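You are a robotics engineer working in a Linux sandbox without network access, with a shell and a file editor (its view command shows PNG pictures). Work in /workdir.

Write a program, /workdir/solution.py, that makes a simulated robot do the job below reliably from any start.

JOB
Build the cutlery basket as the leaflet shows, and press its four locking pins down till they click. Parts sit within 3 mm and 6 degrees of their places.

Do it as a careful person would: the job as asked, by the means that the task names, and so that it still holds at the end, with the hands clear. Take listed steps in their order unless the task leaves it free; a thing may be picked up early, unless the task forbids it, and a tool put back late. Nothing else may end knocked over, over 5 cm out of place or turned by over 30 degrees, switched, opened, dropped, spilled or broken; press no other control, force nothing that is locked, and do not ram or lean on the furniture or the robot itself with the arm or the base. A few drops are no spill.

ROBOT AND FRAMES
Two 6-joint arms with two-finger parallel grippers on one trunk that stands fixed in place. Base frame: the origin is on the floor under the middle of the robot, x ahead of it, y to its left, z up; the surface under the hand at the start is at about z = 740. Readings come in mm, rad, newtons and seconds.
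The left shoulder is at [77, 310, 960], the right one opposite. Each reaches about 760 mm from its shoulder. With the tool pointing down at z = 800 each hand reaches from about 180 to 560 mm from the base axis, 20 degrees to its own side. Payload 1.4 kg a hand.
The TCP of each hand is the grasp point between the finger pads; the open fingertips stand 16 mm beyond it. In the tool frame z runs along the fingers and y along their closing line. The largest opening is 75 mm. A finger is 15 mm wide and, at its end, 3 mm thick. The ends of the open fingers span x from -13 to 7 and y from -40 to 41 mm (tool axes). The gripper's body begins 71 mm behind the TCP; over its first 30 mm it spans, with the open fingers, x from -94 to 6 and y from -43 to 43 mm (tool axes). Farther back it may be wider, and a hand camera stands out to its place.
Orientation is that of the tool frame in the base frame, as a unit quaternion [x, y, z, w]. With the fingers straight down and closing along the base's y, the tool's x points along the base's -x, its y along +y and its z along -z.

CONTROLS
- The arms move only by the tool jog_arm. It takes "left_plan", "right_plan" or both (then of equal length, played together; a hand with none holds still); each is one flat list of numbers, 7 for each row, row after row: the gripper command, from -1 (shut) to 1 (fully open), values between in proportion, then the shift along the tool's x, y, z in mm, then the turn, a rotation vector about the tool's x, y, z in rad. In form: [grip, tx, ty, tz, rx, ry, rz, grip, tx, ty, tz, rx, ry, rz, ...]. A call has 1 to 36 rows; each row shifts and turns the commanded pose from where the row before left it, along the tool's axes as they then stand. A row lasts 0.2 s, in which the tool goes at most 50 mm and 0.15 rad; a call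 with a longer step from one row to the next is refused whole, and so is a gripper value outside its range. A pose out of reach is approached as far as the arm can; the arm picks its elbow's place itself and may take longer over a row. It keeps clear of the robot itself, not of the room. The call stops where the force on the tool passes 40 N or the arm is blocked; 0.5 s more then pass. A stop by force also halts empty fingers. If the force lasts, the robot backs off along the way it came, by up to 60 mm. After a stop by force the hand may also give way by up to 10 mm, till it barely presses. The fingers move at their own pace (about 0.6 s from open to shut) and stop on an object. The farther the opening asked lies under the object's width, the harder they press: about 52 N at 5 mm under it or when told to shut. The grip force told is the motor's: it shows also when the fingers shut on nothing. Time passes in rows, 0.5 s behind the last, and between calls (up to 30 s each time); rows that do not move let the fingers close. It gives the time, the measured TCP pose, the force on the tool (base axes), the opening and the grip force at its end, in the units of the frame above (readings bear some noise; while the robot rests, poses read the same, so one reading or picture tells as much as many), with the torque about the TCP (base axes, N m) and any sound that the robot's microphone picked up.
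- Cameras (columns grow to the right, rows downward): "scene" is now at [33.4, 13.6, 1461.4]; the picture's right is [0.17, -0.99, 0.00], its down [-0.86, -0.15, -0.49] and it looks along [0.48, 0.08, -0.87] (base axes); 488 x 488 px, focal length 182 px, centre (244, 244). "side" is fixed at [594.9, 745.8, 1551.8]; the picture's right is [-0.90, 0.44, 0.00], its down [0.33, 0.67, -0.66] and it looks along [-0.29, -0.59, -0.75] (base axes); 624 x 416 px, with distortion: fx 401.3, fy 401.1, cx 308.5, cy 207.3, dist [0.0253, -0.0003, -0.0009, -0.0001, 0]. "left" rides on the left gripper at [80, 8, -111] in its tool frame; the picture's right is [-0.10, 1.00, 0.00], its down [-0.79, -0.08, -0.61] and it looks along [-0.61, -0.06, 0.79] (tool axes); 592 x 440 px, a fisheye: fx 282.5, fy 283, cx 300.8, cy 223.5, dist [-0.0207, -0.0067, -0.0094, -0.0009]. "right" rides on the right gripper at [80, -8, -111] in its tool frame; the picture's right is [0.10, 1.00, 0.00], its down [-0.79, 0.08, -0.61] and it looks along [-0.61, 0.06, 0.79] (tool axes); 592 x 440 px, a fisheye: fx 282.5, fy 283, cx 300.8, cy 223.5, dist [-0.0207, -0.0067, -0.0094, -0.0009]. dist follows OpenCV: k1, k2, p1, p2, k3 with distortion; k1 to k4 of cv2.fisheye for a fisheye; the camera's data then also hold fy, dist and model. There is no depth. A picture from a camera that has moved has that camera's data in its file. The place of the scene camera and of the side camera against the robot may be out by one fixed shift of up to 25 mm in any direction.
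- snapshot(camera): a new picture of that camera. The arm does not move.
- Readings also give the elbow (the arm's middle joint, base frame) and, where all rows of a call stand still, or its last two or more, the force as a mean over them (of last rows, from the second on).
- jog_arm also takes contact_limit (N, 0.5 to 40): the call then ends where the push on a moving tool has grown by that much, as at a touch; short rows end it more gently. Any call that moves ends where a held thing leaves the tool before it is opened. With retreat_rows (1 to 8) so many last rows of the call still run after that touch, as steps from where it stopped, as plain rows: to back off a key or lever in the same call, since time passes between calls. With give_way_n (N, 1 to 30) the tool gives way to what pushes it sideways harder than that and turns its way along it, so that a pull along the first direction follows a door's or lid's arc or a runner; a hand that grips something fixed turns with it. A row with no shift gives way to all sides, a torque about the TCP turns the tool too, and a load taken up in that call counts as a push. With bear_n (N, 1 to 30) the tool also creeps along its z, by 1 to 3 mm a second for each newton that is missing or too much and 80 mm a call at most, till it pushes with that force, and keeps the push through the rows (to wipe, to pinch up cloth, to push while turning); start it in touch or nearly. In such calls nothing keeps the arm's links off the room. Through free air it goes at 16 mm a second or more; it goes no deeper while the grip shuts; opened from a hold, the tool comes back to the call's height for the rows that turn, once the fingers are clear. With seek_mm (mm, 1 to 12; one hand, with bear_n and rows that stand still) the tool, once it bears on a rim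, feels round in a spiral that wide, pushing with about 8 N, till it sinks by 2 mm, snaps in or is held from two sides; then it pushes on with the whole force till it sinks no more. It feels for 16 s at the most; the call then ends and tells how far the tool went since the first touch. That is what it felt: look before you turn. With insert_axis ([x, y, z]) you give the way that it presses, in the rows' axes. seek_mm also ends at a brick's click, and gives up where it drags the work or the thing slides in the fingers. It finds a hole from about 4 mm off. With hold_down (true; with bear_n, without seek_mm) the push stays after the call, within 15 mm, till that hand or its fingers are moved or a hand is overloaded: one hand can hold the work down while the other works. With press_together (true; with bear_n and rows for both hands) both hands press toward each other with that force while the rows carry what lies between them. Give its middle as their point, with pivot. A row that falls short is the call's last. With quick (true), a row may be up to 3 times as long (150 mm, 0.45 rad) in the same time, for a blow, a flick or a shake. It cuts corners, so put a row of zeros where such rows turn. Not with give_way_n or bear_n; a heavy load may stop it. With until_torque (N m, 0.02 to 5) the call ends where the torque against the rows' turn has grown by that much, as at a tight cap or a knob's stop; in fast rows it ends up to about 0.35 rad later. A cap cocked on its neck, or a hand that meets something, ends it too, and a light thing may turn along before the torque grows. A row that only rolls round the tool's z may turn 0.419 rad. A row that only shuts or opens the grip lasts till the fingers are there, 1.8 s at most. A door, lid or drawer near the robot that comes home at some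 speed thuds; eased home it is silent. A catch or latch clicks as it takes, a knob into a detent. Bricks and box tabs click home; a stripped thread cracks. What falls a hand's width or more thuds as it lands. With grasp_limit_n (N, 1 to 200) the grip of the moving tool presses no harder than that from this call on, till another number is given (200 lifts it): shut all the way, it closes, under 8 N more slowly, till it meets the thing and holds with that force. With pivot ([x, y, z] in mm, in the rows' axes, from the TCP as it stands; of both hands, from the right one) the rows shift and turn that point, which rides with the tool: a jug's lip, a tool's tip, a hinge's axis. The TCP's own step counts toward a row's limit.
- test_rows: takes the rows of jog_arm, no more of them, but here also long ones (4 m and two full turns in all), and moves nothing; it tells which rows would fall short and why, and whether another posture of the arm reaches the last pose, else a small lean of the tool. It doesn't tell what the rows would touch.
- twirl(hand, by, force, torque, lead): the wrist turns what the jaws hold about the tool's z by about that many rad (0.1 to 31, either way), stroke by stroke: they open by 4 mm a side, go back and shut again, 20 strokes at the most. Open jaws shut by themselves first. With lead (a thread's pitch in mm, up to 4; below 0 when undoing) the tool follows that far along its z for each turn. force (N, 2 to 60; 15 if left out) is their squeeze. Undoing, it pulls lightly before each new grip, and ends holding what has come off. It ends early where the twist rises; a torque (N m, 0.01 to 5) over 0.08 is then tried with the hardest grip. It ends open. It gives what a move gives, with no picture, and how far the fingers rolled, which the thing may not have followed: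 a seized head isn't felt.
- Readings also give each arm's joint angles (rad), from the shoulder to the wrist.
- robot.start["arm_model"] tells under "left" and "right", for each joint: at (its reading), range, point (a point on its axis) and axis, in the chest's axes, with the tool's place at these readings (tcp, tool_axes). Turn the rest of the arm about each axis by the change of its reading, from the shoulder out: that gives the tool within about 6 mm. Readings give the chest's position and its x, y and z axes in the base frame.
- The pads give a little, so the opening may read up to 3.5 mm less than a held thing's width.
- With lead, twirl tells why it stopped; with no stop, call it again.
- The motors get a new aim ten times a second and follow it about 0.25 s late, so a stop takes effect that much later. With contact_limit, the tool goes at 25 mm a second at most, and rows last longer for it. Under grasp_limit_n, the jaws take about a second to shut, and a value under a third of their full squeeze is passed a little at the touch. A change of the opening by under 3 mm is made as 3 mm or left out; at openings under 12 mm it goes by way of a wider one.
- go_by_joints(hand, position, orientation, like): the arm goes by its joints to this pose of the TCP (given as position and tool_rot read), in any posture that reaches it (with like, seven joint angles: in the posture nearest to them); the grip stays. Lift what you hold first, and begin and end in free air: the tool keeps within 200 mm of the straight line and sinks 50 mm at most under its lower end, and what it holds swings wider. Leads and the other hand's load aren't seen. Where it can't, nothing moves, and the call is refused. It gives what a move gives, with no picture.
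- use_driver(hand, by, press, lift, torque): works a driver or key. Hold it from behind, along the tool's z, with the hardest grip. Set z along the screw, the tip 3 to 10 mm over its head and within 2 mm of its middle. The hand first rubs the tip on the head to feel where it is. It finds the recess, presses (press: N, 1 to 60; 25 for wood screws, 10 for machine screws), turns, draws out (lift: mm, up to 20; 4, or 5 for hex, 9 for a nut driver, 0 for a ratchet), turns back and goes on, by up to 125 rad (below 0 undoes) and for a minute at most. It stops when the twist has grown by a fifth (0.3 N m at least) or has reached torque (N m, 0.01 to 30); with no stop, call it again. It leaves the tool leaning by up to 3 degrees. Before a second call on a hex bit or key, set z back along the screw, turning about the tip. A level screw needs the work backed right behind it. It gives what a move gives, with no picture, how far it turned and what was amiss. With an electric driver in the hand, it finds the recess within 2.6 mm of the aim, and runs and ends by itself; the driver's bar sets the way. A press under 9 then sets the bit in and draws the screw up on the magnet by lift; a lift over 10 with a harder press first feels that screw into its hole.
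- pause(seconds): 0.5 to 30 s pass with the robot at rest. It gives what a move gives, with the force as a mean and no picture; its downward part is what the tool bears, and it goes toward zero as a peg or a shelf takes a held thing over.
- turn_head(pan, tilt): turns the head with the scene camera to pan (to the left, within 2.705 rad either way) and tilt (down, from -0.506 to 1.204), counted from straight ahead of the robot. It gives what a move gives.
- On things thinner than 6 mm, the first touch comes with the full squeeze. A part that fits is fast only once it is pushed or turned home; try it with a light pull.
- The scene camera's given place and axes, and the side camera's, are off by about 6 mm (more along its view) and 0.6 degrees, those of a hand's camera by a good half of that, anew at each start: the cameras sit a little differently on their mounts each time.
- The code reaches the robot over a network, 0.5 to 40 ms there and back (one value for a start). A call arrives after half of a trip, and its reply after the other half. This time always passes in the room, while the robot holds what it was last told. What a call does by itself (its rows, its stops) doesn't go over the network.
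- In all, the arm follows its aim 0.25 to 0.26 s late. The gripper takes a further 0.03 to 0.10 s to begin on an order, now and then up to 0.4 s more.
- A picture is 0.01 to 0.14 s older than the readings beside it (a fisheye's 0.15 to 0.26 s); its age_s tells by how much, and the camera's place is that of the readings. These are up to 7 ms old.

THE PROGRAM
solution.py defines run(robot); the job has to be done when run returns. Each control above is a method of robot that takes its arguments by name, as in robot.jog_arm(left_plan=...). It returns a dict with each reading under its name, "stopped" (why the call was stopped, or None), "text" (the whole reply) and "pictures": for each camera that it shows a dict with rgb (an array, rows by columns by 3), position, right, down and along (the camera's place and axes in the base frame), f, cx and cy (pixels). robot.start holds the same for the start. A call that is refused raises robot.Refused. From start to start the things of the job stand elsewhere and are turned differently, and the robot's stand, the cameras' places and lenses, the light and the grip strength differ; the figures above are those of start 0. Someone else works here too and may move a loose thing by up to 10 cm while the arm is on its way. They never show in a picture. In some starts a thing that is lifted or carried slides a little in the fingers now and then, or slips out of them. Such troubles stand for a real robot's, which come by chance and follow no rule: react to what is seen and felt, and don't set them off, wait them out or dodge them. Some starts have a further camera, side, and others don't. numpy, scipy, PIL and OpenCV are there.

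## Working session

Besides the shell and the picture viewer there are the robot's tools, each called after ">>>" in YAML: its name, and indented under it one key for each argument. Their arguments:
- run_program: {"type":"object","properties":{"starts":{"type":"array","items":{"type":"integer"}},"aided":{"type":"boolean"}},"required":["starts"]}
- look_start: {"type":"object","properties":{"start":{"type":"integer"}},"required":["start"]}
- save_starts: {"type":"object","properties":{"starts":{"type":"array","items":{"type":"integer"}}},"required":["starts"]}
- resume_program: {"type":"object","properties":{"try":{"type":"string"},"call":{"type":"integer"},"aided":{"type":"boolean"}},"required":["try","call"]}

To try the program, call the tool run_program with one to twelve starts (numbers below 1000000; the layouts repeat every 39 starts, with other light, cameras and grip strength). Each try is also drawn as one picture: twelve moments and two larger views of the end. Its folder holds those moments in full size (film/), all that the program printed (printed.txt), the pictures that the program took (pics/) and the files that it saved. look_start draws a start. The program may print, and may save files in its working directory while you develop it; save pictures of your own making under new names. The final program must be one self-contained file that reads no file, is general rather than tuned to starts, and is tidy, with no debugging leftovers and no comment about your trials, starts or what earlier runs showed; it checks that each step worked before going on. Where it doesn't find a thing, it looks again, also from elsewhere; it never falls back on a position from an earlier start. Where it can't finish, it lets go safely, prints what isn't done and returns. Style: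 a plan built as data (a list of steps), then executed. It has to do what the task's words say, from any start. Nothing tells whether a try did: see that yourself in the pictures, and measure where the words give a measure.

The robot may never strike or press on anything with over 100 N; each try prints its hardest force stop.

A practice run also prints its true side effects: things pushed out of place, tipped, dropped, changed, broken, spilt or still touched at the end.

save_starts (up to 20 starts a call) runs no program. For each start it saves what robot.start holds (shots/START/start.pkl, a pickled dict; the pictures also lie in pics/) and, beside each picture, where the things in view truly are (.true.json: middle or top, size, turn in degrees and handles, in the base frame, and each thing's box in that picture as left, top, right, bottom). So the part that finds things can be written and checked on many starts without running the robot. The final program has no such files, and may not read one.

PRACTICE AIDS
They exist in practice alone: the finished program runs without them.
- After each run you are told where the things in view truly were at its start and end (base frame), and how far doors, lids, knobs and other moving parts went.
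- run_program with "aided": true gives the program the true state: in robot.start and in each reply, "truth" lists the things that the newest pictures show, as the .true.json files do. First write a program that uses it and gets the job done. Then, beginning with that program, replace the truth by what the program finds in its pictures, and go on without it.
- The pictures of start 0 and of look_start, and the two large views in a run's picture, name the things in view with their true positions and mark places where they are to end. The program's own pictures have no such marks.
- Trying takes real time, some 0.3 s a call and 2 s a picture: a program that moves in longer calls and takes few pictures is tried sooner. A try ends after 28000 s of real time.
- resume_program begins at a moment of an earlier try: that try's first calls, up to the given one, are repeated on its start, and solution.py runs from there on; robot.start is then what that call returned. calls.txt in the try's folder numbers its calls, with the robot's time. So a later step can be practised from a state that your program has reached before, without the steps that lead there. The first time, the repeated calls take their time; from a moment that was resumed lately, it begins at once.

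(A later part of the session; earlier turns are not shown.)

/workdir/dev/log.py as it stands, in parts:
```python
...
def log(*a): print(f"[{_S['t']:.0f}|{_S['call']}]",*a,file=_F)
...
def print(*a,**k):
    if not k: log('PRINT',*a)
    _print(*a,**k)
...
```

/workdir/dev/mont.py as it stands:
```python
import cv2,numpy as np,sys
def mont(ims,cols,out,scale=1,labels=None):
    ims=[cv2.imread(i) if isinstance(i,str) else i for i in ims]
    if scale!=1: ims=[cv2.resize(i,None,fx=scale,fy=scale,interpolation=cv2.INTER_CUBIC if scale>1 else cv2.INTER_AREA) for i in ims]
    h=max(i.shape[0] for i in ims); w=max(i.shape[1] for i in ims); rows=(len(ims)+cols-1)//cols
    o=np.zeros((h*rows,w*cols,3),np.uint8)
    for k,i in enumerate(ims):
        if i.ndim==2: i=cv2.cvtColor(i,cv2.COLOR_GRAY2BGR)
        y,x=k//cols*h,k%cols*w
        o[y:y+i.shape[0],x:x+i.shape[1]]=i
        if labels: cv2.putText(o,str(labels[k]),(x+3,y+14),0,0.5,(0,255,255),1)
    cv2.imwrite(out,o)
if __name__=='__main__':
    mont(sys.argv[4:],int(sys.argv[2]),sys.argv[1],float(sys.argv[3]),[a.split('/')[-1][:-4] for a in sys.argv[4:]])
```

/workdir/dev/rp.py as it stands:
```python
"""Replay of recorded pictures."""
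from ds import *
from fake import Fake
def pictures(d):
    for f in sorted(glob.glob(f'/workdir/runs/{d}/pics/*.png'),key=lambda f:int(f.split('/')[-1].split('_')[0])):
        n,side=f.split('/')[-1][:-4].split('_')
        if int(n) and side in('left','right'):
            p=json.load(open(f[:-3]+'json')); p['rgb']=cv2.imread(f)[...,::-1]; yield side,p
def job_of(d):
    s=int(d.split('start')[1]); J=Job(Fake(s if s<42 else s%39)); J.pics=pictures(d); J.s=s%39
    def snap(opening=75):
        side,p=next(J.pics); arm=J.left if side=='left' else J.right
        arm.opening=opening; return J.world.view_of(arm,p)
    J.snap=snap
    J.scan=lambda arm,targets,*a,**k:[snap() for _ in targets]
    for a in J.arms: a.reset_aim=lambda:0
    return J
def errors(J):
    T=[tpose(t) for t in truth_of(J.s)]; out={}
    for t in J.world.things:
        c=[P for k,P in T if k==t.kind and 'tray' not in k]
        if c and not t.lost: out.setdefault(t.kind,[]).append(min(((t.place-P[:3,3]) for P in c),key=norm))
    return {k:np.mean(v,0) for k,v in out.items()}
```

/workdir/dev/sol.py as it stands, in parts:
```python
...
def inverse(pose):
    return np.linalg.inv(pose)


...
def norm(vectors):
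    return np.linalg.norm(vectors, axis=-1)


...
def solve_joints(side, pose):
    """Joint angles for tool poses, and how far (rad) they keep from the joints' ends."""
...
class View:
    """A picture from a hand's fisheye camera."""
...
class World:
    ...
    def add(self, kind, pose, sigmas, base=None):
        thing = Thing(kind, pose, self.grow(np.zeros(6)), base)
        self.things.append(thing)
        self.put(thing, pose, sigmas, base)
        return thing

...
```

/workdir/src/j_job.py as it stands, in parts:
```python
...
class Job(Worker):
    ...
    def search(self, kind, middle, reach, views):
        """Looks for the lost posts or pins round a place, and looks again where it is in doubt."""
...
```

```bash
cd /workdir/dev; cat > st.py <<'EOF'
import sys,re,glob,collections
S=collections.defaultdict(list)
for d in sorted(glob.glob(f'/workdir/runs/{sys.argv[1]}_*')):
    cur=None; s=d.split('start')[1]
    for l in open(d+'/log.txt'):
        if re.search(r'\] (TAKE|FIT|PRESS|SEEK|PRINT)',l):
            cur=None
            m=re.search(r'\[(\d+)\|.*FIT (.*) seat .*\] (.*)',l)
            if m: cur=dict(s=s,t=m[1],n=0,cams=set(),tilt=0); S[m[2]+'>'+m[3]].append(cur)
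        elif cur:
            if re.search(r'run [1-9]',l): cur['n']+=1
            m=re.search(r' v\d+ (\w)',l)
            if m: cur['cams'].add(m[1])
            m=re.search(r'tilt (\d+)',l)
            if m and cur['n'] and '*' in l: cur['tilt']=max(cur['tilt'],min(int(m[1]),180-int(m[1])))
for k,v in S.items():
    print(k,len(v),'watched',sum(len(c['cams'])>1 for c in v),'retries',' '.join(f"{c['s']}@{c['t']}:{c['n']}" for c in v if c['n']>1),'| tilts',' '.join(f"{c['s']}@{c['t']}:{c['tilt']}" for c in v if 4<c['tilt']<40))
EOF
python3 st.py 018; cd ../runs/018_start37; grep "TAKE p\|PRINT\|SEEK\|FOUND\|POSTS\|FIT post" log.txt | sed 's/  */ /g; s/grip.*//' | cut -c1-140 | head -48
```

```text
post>rail tray 37 watched 2 retries 30@200:2 | tilts 30@200:6
long divider>basket 26 watched 25 retries 1@195:8 9@385:2 | tilts 1@195:6
short divider>basket 34 watched 24 retries 30@554:3 | tilts 30@554:5
post>basket 45 watched 7 retries 20@677:3 37@922:8 37@1080:8 37@1227:4 5@658:3 9@685:4 | tilts 9@685:6
rail>basket 10 watched 7 retries 30@974:2 34@981:2 | tilts 
pin>basket 41 watched 8 retries 14@974:2 2@924:2 20@924:2 22@990:3 34@1149:2 37@1453:3 37@1593:4 4@983:8 | tilts 20@924:6 22@868:8 22@990:8 34@1149:7 37@1593:6 4@983:5
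[136|42] POSTS [([410.0, -367.0, 784.0], 0), ([395.0, -333.0, 761.0], 80), ([560.0, -237.0, 747.0], 90), ([663.0, -253.0, 777.0], 0)]
[136|42] TAKE post right cost 3.6 at [ 663.3 -253. 776.6] tool z [0.64, -0.0, -0.77] phi -40 
[176|51] FIT post seat [ 511.9 -366.8 784. ] rail tray
[204|71] TAKE post right cost 11.5 at [ 393.4 -333.2 759.3] tool z [0.66, 0.19, -0.72] phi 40 
[219|78] FIT post seat [ 464.4 -366.8 784.1] rail tray
[248|96] TAKE post right cost 19.2 at [ 557.7 -236.5 751.9] tool z [0.54, 0.3, -0.78] phi 50 
[272|104] PRINT Setback: the fingers have missed the post
[325|123] TAKE post right cost 26.6 at [ 558.5 -236.7 752. ] tool z [0.64, 0.13, -0.76] phi 50 
[348|126] PRINT Setback: the post isn't where it was
[350|128] SEEK post [ 558.7 -236.6 752.1]
[375|142] POSTS [([416.0, -363.0, 785.0], 0), ([468.0, -364.0, 790.0], 0), ([581.0, -218.0, 750.0], 89), ([518.0, -364.0, 786.0], 0)]
[375|142] FOUND post [ 580.9 -217.3 748.1]
[375|142] TAKE post right cost 16.8 at [ 580.9 -217.3 748.1] tool z [0.18, 0.12, -0.98] phi 80 
[419|153] FIT post seat [ 378.1 -331.3 766. ] rail tray
[444|170] TAKE post right cost 8.1 at [ 382.6 -335. 765. ] tool z [0.47, 0.0, -0.88] phi 40 
[464|181] FIT post seat [ 565.8 -366.7 784.1] rail tray
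[516|206] PRINT Setback: the left arm was stopped in row 6 (left hand): the held thing left the tool; the commanded pose is now the measured
[518|208] SEEK long divider [482.1 194.6 883.8]
[535|216] FOUND long divider [477.8 211.6 745.1]
[813|371] TAKE post right cost 3.5 at [ 514.5 -367.7 785.6] tool z [0.62, -0.18, -0.77] phi -40 
[832|380] FIT post seat [500.7 92.3 834. ] basket
[862|400] TAKE post right cost 2.7 at [ 463.8 -367.6 785.5] tool z [0.19, 0.18, -0.97] phi -15 
[880|409] FIT post seat [ 498.8 -160.2 834. ] basket
[904|427] TAKE post right cost 2.5 at [ 412.4 -365.6 785.5] tool z [0.13, 0.22, -0.97] phi -15 
[922|436] FIT post seat [318.6 94.5 834.4] basket
[1076|550] PRINT Setback: the post won't go in
[1080|552] FIT post seat [318.8 94.6 834.4] basket
[1224|665] PRINT Setback: the post won't go in
[1227|667] FIT post seat [318.1 94.9 834.4] basket
[1309|730] TAKE post right cost 3.0 at [ 560.4 -368.2 785.8] tool z [0.14, 0.22, -0.97] phi -15 
[1331|738] PRINT Setback: the fingers don't get round the post
[1335|741] TAKE post right cost 3.8 at [ 560.4 -368.4 786.1] tool z [0.13, -0.46, -0.88] phi -30 
[1360|753] FIT post seat [ 314. -157. 834.5] basket
[1434|798] TAKE pin right cost 3.6 at [ 508.2 -421.8 748.5] tool z [0.75, -0.21, -0.63] phi -50 
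[1522|857] TAKE pin right cost 2.0 at [ 408.1 -418.5 749.1] tool z [0.33, -0.08, -0.94] phi -20 
[1573|887] TAKE pin right cost 2.1 at [ 458.2 -420. 748.6] tool z [0.33, -0.08, -0.94] phi -20 
[1686|962] TAKE pin right cost 2.1 at [ 558.1 -422.1 749.3] tool z [0.32, -0.11, -0.94] phi -20 
[1711|972] PRINT Setback: the fingers don't get round the pin
[1715|975] TAKE pin right cost 2.6 at [ 557.6 -422. 749. ] tool z [0.32, 0.07, -0.94] phi -20 
[1724|980] PRINT Setback: the fingers don't get round the pin
[1728|983] TAKE pin right cost 2.6 at [ 557.7 -422.7 748.8] tool z [0.23, -0.27, -0.94] phi -20 
[1904|1072] PRINT The basket is built and its four pins are locked.
[1904|1072] PRINT 1904.1 408 3713
```

```bash
cd /workdir/runs; cat > ../dev/seg.sh <<'EOF'
#!/bin/bash
# seg.sh dir t0 t1 [filter]
awk -F'[][|]' -v a=$2 -v b=$3 '$2>=a && $2<=b' /workdir/runs/$1/log.txt | grep -v "${4:- grip }" | sed -E 's/ sd \[[^]]*\]//; s/ (ba|ra|lo|sh|le|raT|diT|po|pi):[0-9]+\/[0-9.]+!?(\([0-9.]+\))?//g; s/\|[0-9]+\]/]/; s/ +/ /g; s/\[ /[/g; s/ \]/]/g' | cut -c1-150
EOF
chmod +x ../dev/seg.sh; ../dev/seg.sh 018_start37 922 975; echo; ../dev/seg.sh 018_start4 983 1030; echo;  ../dev/seg.sh 018_start37 1700 1712
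```

```text
[922] FIT post seat [318.6 94.5 834.4] basket
[927] v152 r po*:47/0.79(1.2) rel [3.9 -11.4 44.9] in [0.9 -0. 10.5] t-e [-1.3 -0.6 -1.] tilt 1
[930] run 0 [10.3 2.8 3.1] 
[930] v153 r po*:47/0.76 rel [3.5 -9.3 15.7] in [1.1 -0.1 10.3] t-e [-1.4 -0.3 -0.8] tilt 1
[932] run 0 [4.8 3.7 3.9] 
[932] v154 r po*:47/0.72 rel [4.1 -4.1 14.8] in [1.2 -0. 10.2] t-e [-1.5 -0.2 -0.9] tilt 1
[935] run 0 [6.5 5.8 5.] 
[935] v155 r po*:47/0.74 rel [6.2 -5.5 13.6] in [1.3 -0. 10.1] t-e [-1.3 -0.5 -0.7] tilt 2
[938] run 0 [4.6 4.7 5.4] 
[938] v156 r po*:47/0.71 rel [5.1 -4.3 13.7] in [1.4 -0. 10.1] t-e [-1.6 -0.5 -1.8] tilt 2
[941] run 8 [4.1 3.6 -7.6] 
[942] push 3 [314.9 90.7 811.5] F [-1.3 -0.2 13.6]
[942] v157 r po*:47/0.74 rel [4.1 -3.3 13.5] in [1.4 -0. 10.] t-e [-1.3 -0.1 -1.6] tilt 1
[947] run 0 [3.8 3.9 4.4] 
[947] v158 r po*:47/0.74 rel [4.6 -3.4 13.8] in [1.5 -0. 9.9] t-e [-1.4 0.2 -1.9] tilt 1
[950] run 0 [3.3 4.3 4.7] 
[950] v159 r po*:47/0.76 rel [4.8 -2.3 13.8] in [1.3 -0. 10.] t-e [-1.5 -0.7 -1.9] tilt 1
[952] run 0 [2.9 4.5 5.] 
[952] v160 r po*:47/0.74 rel [4.8 -2.2 13.7] in [1.2 -0. 10.1] t-e [-1.6 -0.7 -1.8] tilt 1
[955] run 0 [2.2 4.1 4.9] 
[955] v161 r po*:47/0.71 rel [4.5 -1.6 13.7] in [1.2 -0. 10.2] t-e [-1. -0.9 -0.8] tilt 1
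[960] v162 l po*:30/0.87 rel [4. -2.3 13.6] in [1.4 -0. 9.9] t-e [-0.3 -1.3 -1.7] tilt 1
[964] run 8 [5.2 5.8 -7.8] 
[965] push 3 [314.1 88.3 811.6] F [-1.5 -1.3 11.2]
[965] v163 r po*:47/0.74 rel [6.3 -4.1 13.5] in [1.4 -0. 10.] t-e [-1.6 -0.3 -1.6] tilt 1
[965] v164 l po*:30/0.88 rel [6.2 -4.1 13.3] in [1.2 -0. 10.2] t-e [-1.7 -0.5 -1.4] tilt 1
[968] v165 l po*:34/0.80(2.5) rel [15.9 -9.9 18.2] in [2.4 0. 11.9] t-e [-0. -0.4 -1.2] tilt 3
[971] run 0 [4.4 5.1 6.7] 
[971] v166 r po*:47/0.74(2.0) rel [5.5 -2.1 13.6] in [1.6 0. 10.3] t-e [-0.6 -0.1 -1.6] tilt 2
[973] run 0 [6.1 7. 5.] 
[973] v167 r po*:47/0.72 rel [7. -4.2 13.8] in [1.5 -0. 10.] t-e [-0.7 -0.7 -0.8] tilt 2

[983] FIT pin seat [257.6 167. 798.2] basket
[989] v179 r pi*:70/0.73(2.0) rel [-3. 0.6 116.7] in [42. 1.3 85.] t-e [-0.4 -0.9 -1.3] tilt 1
[992] run 0 [-0.1 1.6 0.9] 
[992] v180 r pi*:69/0.65 rel [-1.8 -0.9 85.4] in [42.1 1.7 84.6] t-e [-0.3 -0.1 -1.] tilt 1
[994] run 0 [-0.6 1.4 -0.7] 
[994] RECON pin [1.4 12.7 -2.]
[994] v181 r pi*:69/0.79 rel [2.7 11.7 84.9] in [31.9 3. 92.8] t-e [-0.4 -8.2 1.6] tilt 0
[997] run 0 [-0.9 -0.7 0.4] 
[997] v182 r pi*:69/0.83 rel [1. 1. 86.6] in [32. 2.9 92.7] t-e [-0.9 -8.9 1.7] tilt 6
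[1000] run 0 [-0.4 -1.1 0.8] 
[1000] v183 r pi*:69/0.81 rel [0.9 1.5 86.3] in [32. 2.9 92.6] t-e [-0.6 -8.3 2.] tilt 6
[1006] v184 l pi*:55/0.60(1.5) rel [1.3 0.4 86.5] in [32.2 2.7 92.5] t-e [-1.1 -7.3 1.8] tilt 6
[1009] run 9 [1.1 0.3 -6.5] 
[1010] push 3 [257. 166.4 867.1] F [1.4 1.8 3.7]
[1010] v185 r pi*:64/0.82 rel [-0.7 0.8 79.5] in [32.1 2.7 92.4] t-e [-1. -8.7 1.8] tilt 5
[1010] RECON pin [0.8 -2.9 4.8]
[1010] v186 l pi*:65/0.69 rel [0. -1.9 84.5] in [32.2 1.2 86.8] t-e [-1.9 -8.6 -3.2] tilt 5
[1013] v187 l pi*:43/0.66 rel [-0.7 -3.7 104.9] in [31.6 1. 86.8] t-e [-2.5 -9.1 -3.6] tilt 5
[1016] run 0 [-0.4 -0.4 -2.3] 
[1016] v188 r pi*:70/0.69 rel [-0.9 -0. 84.9] in [34.7 1.5 90.1] t-e [-0.8 -5.9 0.4] tilt 3
[1018] run 0 [0.8 0.4 -0.9] 
[1018] v189 r pi*:70/0.72 rel [-0.4 0.4 87.9] in [34.4 1.6 90.2] t-e [-0.7 -5.8 0.3] tilt 5
[1021] run 0 [-0.4 0.2 0.4] 
[1021] v190 r pi*:70/0.71 rel [0.7 0.5 86.6] in [34.3 1.7 90.3] t-e [-0.9 -6.3 0.6] tilt 5
[1024] run 9 [-0.3 -1.9 -7.8] 
[1025] push 3 [258. 168.7 868.4] F [1.7 1. 3.9]
[1025] v191 r pi*:70/0.69(1.2) rel [0.7 1.7 80.8] in [35.1 1.8 89.6] t-e [-0.5 -5.9 0.5] tilt 4
[1025] v192 l pi*:65/0.69(1.5) rel [0.7 1.1 81.7] in [35.2 1.6 88.8] t-e [-0.5 -5.1 -0.5] tilt 4
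[1028] RECON divider tray [2. 1.8 -0.]
[1028] v193 l pi*:45/0.66(1.1) rel [0.6 -0.6 101.5] in [34.4 1.5 89.2] t-e [-1.6 -5.4 -0.3] tilt 4
[1030] run 0 [-0.2 -0.3 2.9] 
[1030] v194 r pi*:70/0.72(1.0) rel [0.7 -2.3 83.7] in [37.1 1.7 87.9] t-e [-0.3 -3.9 -0.5] tilt 5

[1702] run 0 [-4.8 -3. -3.4] 
[1702] v384 r t-e [0.4 1.3 -0.8] tilt 0
[1704] run 0 [0.7 -0.7 4.3] 
[1704] v385 r t-e [0.5 1.2 -0.8] tilt 0
[1706] run 0 [0.6 -1.2 2.9] 
[1706] v386 r t-e [0.5 1.2 -0.7] tilt 0
[1711] run 22 [-3.3 -0.9 -7.4] 
[1711] PRINT Setback: the fingers don't get round the pin
```

```bash
cd /workdir/dev; cat > t23.py <<'EOF'
from rp import *
d=sys.argv[1]; J=job_of(d); want=list(map(int,sys.argv[2:]))
for i,(side,p) in enumerate(J.pics,1):
    if i in want:
        arm=J.left if side=='left' else J.right
        q,m=solve_joints(side,View(p).told_pose@inverse(arm.told_mount)); print(i,side,q.round(3).tolist(),m.round(3))
    if i>max(want): break
EOF
python3 t23.py 018_start37 152 153 154 155 156 158 159 160 161 166 167 384 385 386; ./seg.sh 018_start37 1227 1310 "v[0-9]\| grip\|push" | head -30; grep TEXT ../runs/018_*/log.txt | cut -d' ' -f2- | sort | uniq -c | sort -rn | cut -c1-220 | head -12
```

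```text
152 right [0.978, 0.741, 1.156, 1.033, 1.493, -0.112] 0.503
153 right [0.972, 0.748, 1.263, 0.903, 1.488, -0.099] 0.633
154 right [0.967, 0.777, 1.217, 0.933, 1.498, -0.098] 0.603
155 right [0.967, 0.781, 1.213, 0.945, 1.5, -0.099] 0.591
156 right [0.965, 0.788, 1.202, 0.949, 1.499, -0.098] 0.587
158 right [0.964, 0.784, 1.21, 0.937, 1.499, -0.103] 0.599
159 right [0.963, 0.782, 1.213, 0.932, 1.499, -0.104] 0.604
160 right [0.963, 0.779, 1.218, 0.928, 1.501, -0.103] 0.608
161 right [0.963, 0.775, 1.224, 0.922, 1.502, -0.102] 0.614
166 right [0.964, 0.792, 1.195, 0.95, 1.505, -0.107] 0.586
167 right [0.964, 0.79, 1.198, 0.956, 1.501, -0.106] 0.58
384 right [-0.234, 0.963, 0.866, 1.005, 1.535, 0.015] 0.466
385 right [-0.23, 0.961, 0.901, 0.992, 1.556, 0.008] 0.501
386 right [-0.227, 0.962, 0.893, 0.998, 1.559, 0.004] 0.493
[1227] FIT post seat [318.1 94.9 834.4] basket
[1232] run 0 [3.3 4.4 4.7] 
[1234] run 0 [3.8 3.5 4.4] 
[1237] run 0 [3. 4.5 4.] 
[1240] run 0 [3.6 5. 4.5] 
[1243] run 8 [4.6 4.6 -8.1] 
[1248] run 0 [4.3 4.5 4.] 
[1251] run 0 [1.3 1.6 2.3] 
[1254] run 0 [3.9 5.4 4.] 
[1256] run 0 [7.3 9.2 4.2] 
[1260] run 8 [2. 1.7 -7.9] 
[1267] run 0 [-4.3 -7.8 -18.3] 
[1270] run 0 [-0.6 -1.7 -3.6] 
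[1273] run 0 [-0.4 -1.5 -3.1] 
[1276] run 0 [-0.8 -1.9 -5.1] 
[1280] run 8 [-0.4 -1.2 -9.2] 
[1286] run 0 [-0.8 -1.5 -4.7] 
[1290] run 0 [-0.2 -0.3 -2.9] 
[1292] run 0 [-0.4 -1.1 -4.9] 
[1295] run 0 [-1.5 -1.9 -6.4] 
[1299] run 8 [0.2 0.4 -2.3] 
     32   TEXT heard: snap
      2   TEXT stopped in row 7 (right hand): the held thing left the tool; the commanded pose is now the measured one
      2   TEXT heard: thud, thud, thud, thud
      2   TEXT heard: thud
      1   TEXT stopped in row 6 (left hand): the held thing left the tool; the commanded pose is now the measured one
      1   TEXT stopped in row 11 (right hand): the held thing left the tool; the commanded pose is now the measured one
      1   TEXT stopped in row 10 (right hand): the held thing left the tool; the commanded pose is now the measured one
```

```bash
cd /workdir/dev; cat > st2.py <<'EOF'
import sys,re,glob,numpy as np
for d in sorted(glob.glob(f'/workdir/runs/{sys.argv[1]}_*')):
    out={'r':[],'l':[]}; side='r'; last=None
    for l in open(d+'/log.txt'):
        if re.search(r'\] (TAKE|FIT|PRESS)',l):
            if last is not None: out[last[0]].append(f'{last[1]:.0f}'); last=None
            m=re.search(r'TAKE .* (left|right) cost',l)
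            if m: side=m[1][0]
            if 'PRESS' in l: break
        if 'stopped in row' in l and 'TEXT' in l:
            for k in out: out[k].append('|'+side+'|')
        m=re.search(r'run 0 \[([^\]]*)\]',l)
        if m: last=side,np.linalg.norm([float(x) for x in m[1].split()])
    print(d.split('start')[1],*(k+' '+''.join(x if len(x)!=2 else 'X' for x in v) for k,v in out.items()))
EOF
python3 st2.py 018; python3 st2.py 016
```

```text
1 r 212 l 110110X
14 r 2112211231511112111112111 l 1220211111
2 r 21211211111021022122 l 21111311101011
20 r 1111220111111112201311110 l 3111121211
22 r 110411111113111|r|2111112143|r| l 2111221111|r||r|
26 r 2121112311312111252|r|11 l 1232022111131|r|2
30 r 41161211 l 221232212
34 r 2111|r|112314 l |r|1313
37 r 212010111|l| l 10|l|1111212112
4 r 1X21113142313132232021 l 11112211211011
5 r 21112421301131111121 l 2111111111217
9 r 111211211213 l 2121112231
0 r 2111022121 l 2110222211211
1 r 2211 l 2021
14 r 211221111621 l 1123112223
2 r 21103111111111 l 211012011121211
22 r 22118221111122|r|11|l|111012331122|r| l |r|20112011|l|211|r|
26 r 1111 l 121
30 r 24112120121 l 11211
34 r 112111232 l 2123
38 r 1|l|112312211010132112 l 11|l|102142201
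4 r 14113111211121121X l 2011221102111
5 r 111101111|l|20201023213|r|X1 l 1211131212|l|1130|r|
9 r 111021331120201 l 21211112111
```

```bash
cd /workdir/dev; sed -i "s/            if 'PRESS' in l: break/            pr='PRESS' in l/; s/if m: last=side/if m and not pr: last=side/" st2.py; python3 st2.py 018 | grep "^37\|^34\|^30"; grep -h PRESS ../runs/018_*/log.txt | grep -v pin | cut -c1-80; ./seg.sh 018_start37 810 922 "v[0-9]\| grip\|push" | cut -c1-60 | paste - - -
```

```text
30 r 4116121122212122212312 l 221232212162121
34 r 2111|r|112314212311102121172212 l |r|1313221231
37 r 212010111|l|13212777111213X22233112 l 10|l|1111212112
[679|332] PRESS short divider [477.5  68.3 835.8] 15.8
[750|373] PRESS short divider [477.2 135.3 834.7] 14.4
[551|253] PRESS long divider [ 444.5 -149.2  823. ] 2.7
[783|357] PRESS short divider [475.6 -98.8 826.9] 6.6
[822] run 0 [-7.8 2. -1.] 	[824] run 0 [-1.1 0.7 -0.1] 	[829] run 22 [-0. 0.6 0.5] 
[832] FIT post seat [500.7 92.3 834.] basket	[840] run 0 [7.3 0.1 5.1] 	[842] run 0 [4.7 0.4 -1.1] 
[845] run 0 [2.3 0.3 1.6] 	[848] run 0 [1.3 0.2 2.3] 	[851] run 8 [2.2 0.9 3.1] 
[870] run 0 [-5.7 6.5 -2.] 	[873] run 0 [-0.8 0.9 1.2] 	[877] run 22 [-0.5 0.2 -0.9] 
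[880] FIT post seat [498.8 -160.2 834.] basket	[886] run 0 [4. -0.6 1.3] 	[889] run 0 [0.6 -0.7 -0.7] 
[891] run 0 [0.1 -0.9 -0.3] 	[895] run 8 [0.1 -0.5 0.2] 	[912] run 0 [-5.3 3.2 -0.9] 
[915] run 0 [1.3 0.8 0.8] 	[919] run 22 [-1.2 0.2 0.2] 	[922] FIT post seat [318.6 94.5 834.4] basket
```

```bash
cd /workdir/dev; export OPENBLAS_NUM_THREADS=1; python3 t21.py 9 20 34 37| cut -c1-200; grep "POSTS\|discover" ../runs/018_start9/log.txt | cut -c1-200; ./seg.sh 018_start9 200 372 "v[0-9]\| grip\|push\| run" | cut -c1-150; python3 mont.py /tmp/a.png 3 0.75 ../runs/018_start9/v01{2,3}.jpg ../runs/018_start9/film/$(ls ../runs/018_start9/film | tail -1)
```

```text
9 post [ 736. -224.  766.] axis [0.79 0.   0.62] basket [601. -28.] -96
    right pick 2.9 grip 10.5 posture 0.8 phi 80 28 z [ 0.74 -0.   -0.67] q [0.1 1.3 0.7 0.3 1.7 0.1] rail 1.4 table/self 16.1
    right pick 2.9 grip 8.2 posture 0.8 phi 80 42 z [ 0.74 -0.   -0.67] q [0.1 1.3 0.7 0.3 1.7 0.1] rail 1.4 table/self 16.1
20 post [ 537. -387.  751.] axis [-1.    0.02  0.  ] basket [404. -81.] -95
    right pick 2.8 grip 10.3 posture 0.9 phi 80 28 z [ 0.17 -0.26 -0.95] q [-0.1  0.9  1.3  0.7  1.8 -0.1] leaflet 1.5 table/self 1.5
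    right pick 3.8 grip 8.5 posture 0.9 phi 80 32 z [ 0.17 -0.26 -0.95] q [-0.1  1.   1.3  0.7  1.8 -0.1] leaflet 1.0 table/self 1.0
34 post [ 364. -263.  755.] axis [-1.   -0.03  0.  ] basket [491. -58.] -93
    right pick 11.0 grip 8.0 posture 0.9 phi 80 42 z [ 0.18 -0.25 -0.95] q [0.3 0.5 2.2 0.4 1.9 0.2] rail -0.5 table/self 3.7
    right pick 11.0 grip 8.0 posture 0.9 phi 80 42 z [ 0.18 -0.25 -0.95] q [0.3 0.5 2.2 0.4 1.9 0.2] rail -0.5 table/self 3.7
37 post [ 556. -233.  751.] axis [0.87 0.48 0.  ] basket [498. -62.] -82
    right pick 13.4 grip 8.2 posture 0.3 phi 60 28 z [ 0.44  0.24 -0.87] q [ 0.1  0.8  1.6  0.2  1.4 -0.4] basket -1.1 table/self 2.9
    right pick 14.2 grip 6.3 posture 0.3 phi 50 28 z [ 0.56  0.31 -0.77] q [ 0.1  0.8  1.8 -0.1  1.3 -0.3] leaflet -1.2 table/self -1.2
[37|19]   discover basket True [602.3 -45.2 740. ]
[37|19]   discover rail True [ 535.7 -346.1  744. ]
[37|19]   discover long divider True [522.4 240.1 744. ]
[37|19]   discover leaflet True [ 743.1 -127.5  751.7]
[128|44] POSTS [([411.0, -369.0, 772.0], 59), ([459.0, -264.0, 766.0], 64), ([420.0, -247.0, 769.0], 89), ([744.0, -231.0, 765.0], 53)]
[210] RECON post [-1.4 4.6 -3.4]
[212] RECON post [-0.9 3.1 -1.2]
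[220] FIT post seat [563.5 -317.9 784.2] rail tray
[263] FIT post seat [513.4 -317.2 784.3] rail tray
[312] TRUEMOVE cutlery basket [601. -28. 775.] [534. -43. 775.]
[312] PRINT Setback: the basket isn't where it was
[314] SEEK basket [605.9 -30.9 740.2]
[321] sweep basket 0 False [605.9 -30.9 740.2] 0.1
[321] sweep basket 104 True [538.4 -46.1 740.6] 0.64
[321] FOUND basket [538.5 -47.2 740.6]
[344] TRUEMOVE cutlery basket [534. -43. 775.] [441. -22. 786.]
[350] TRUEMOVE cutlery basket [441. -22. 786.] [450. -15. 775.]
```

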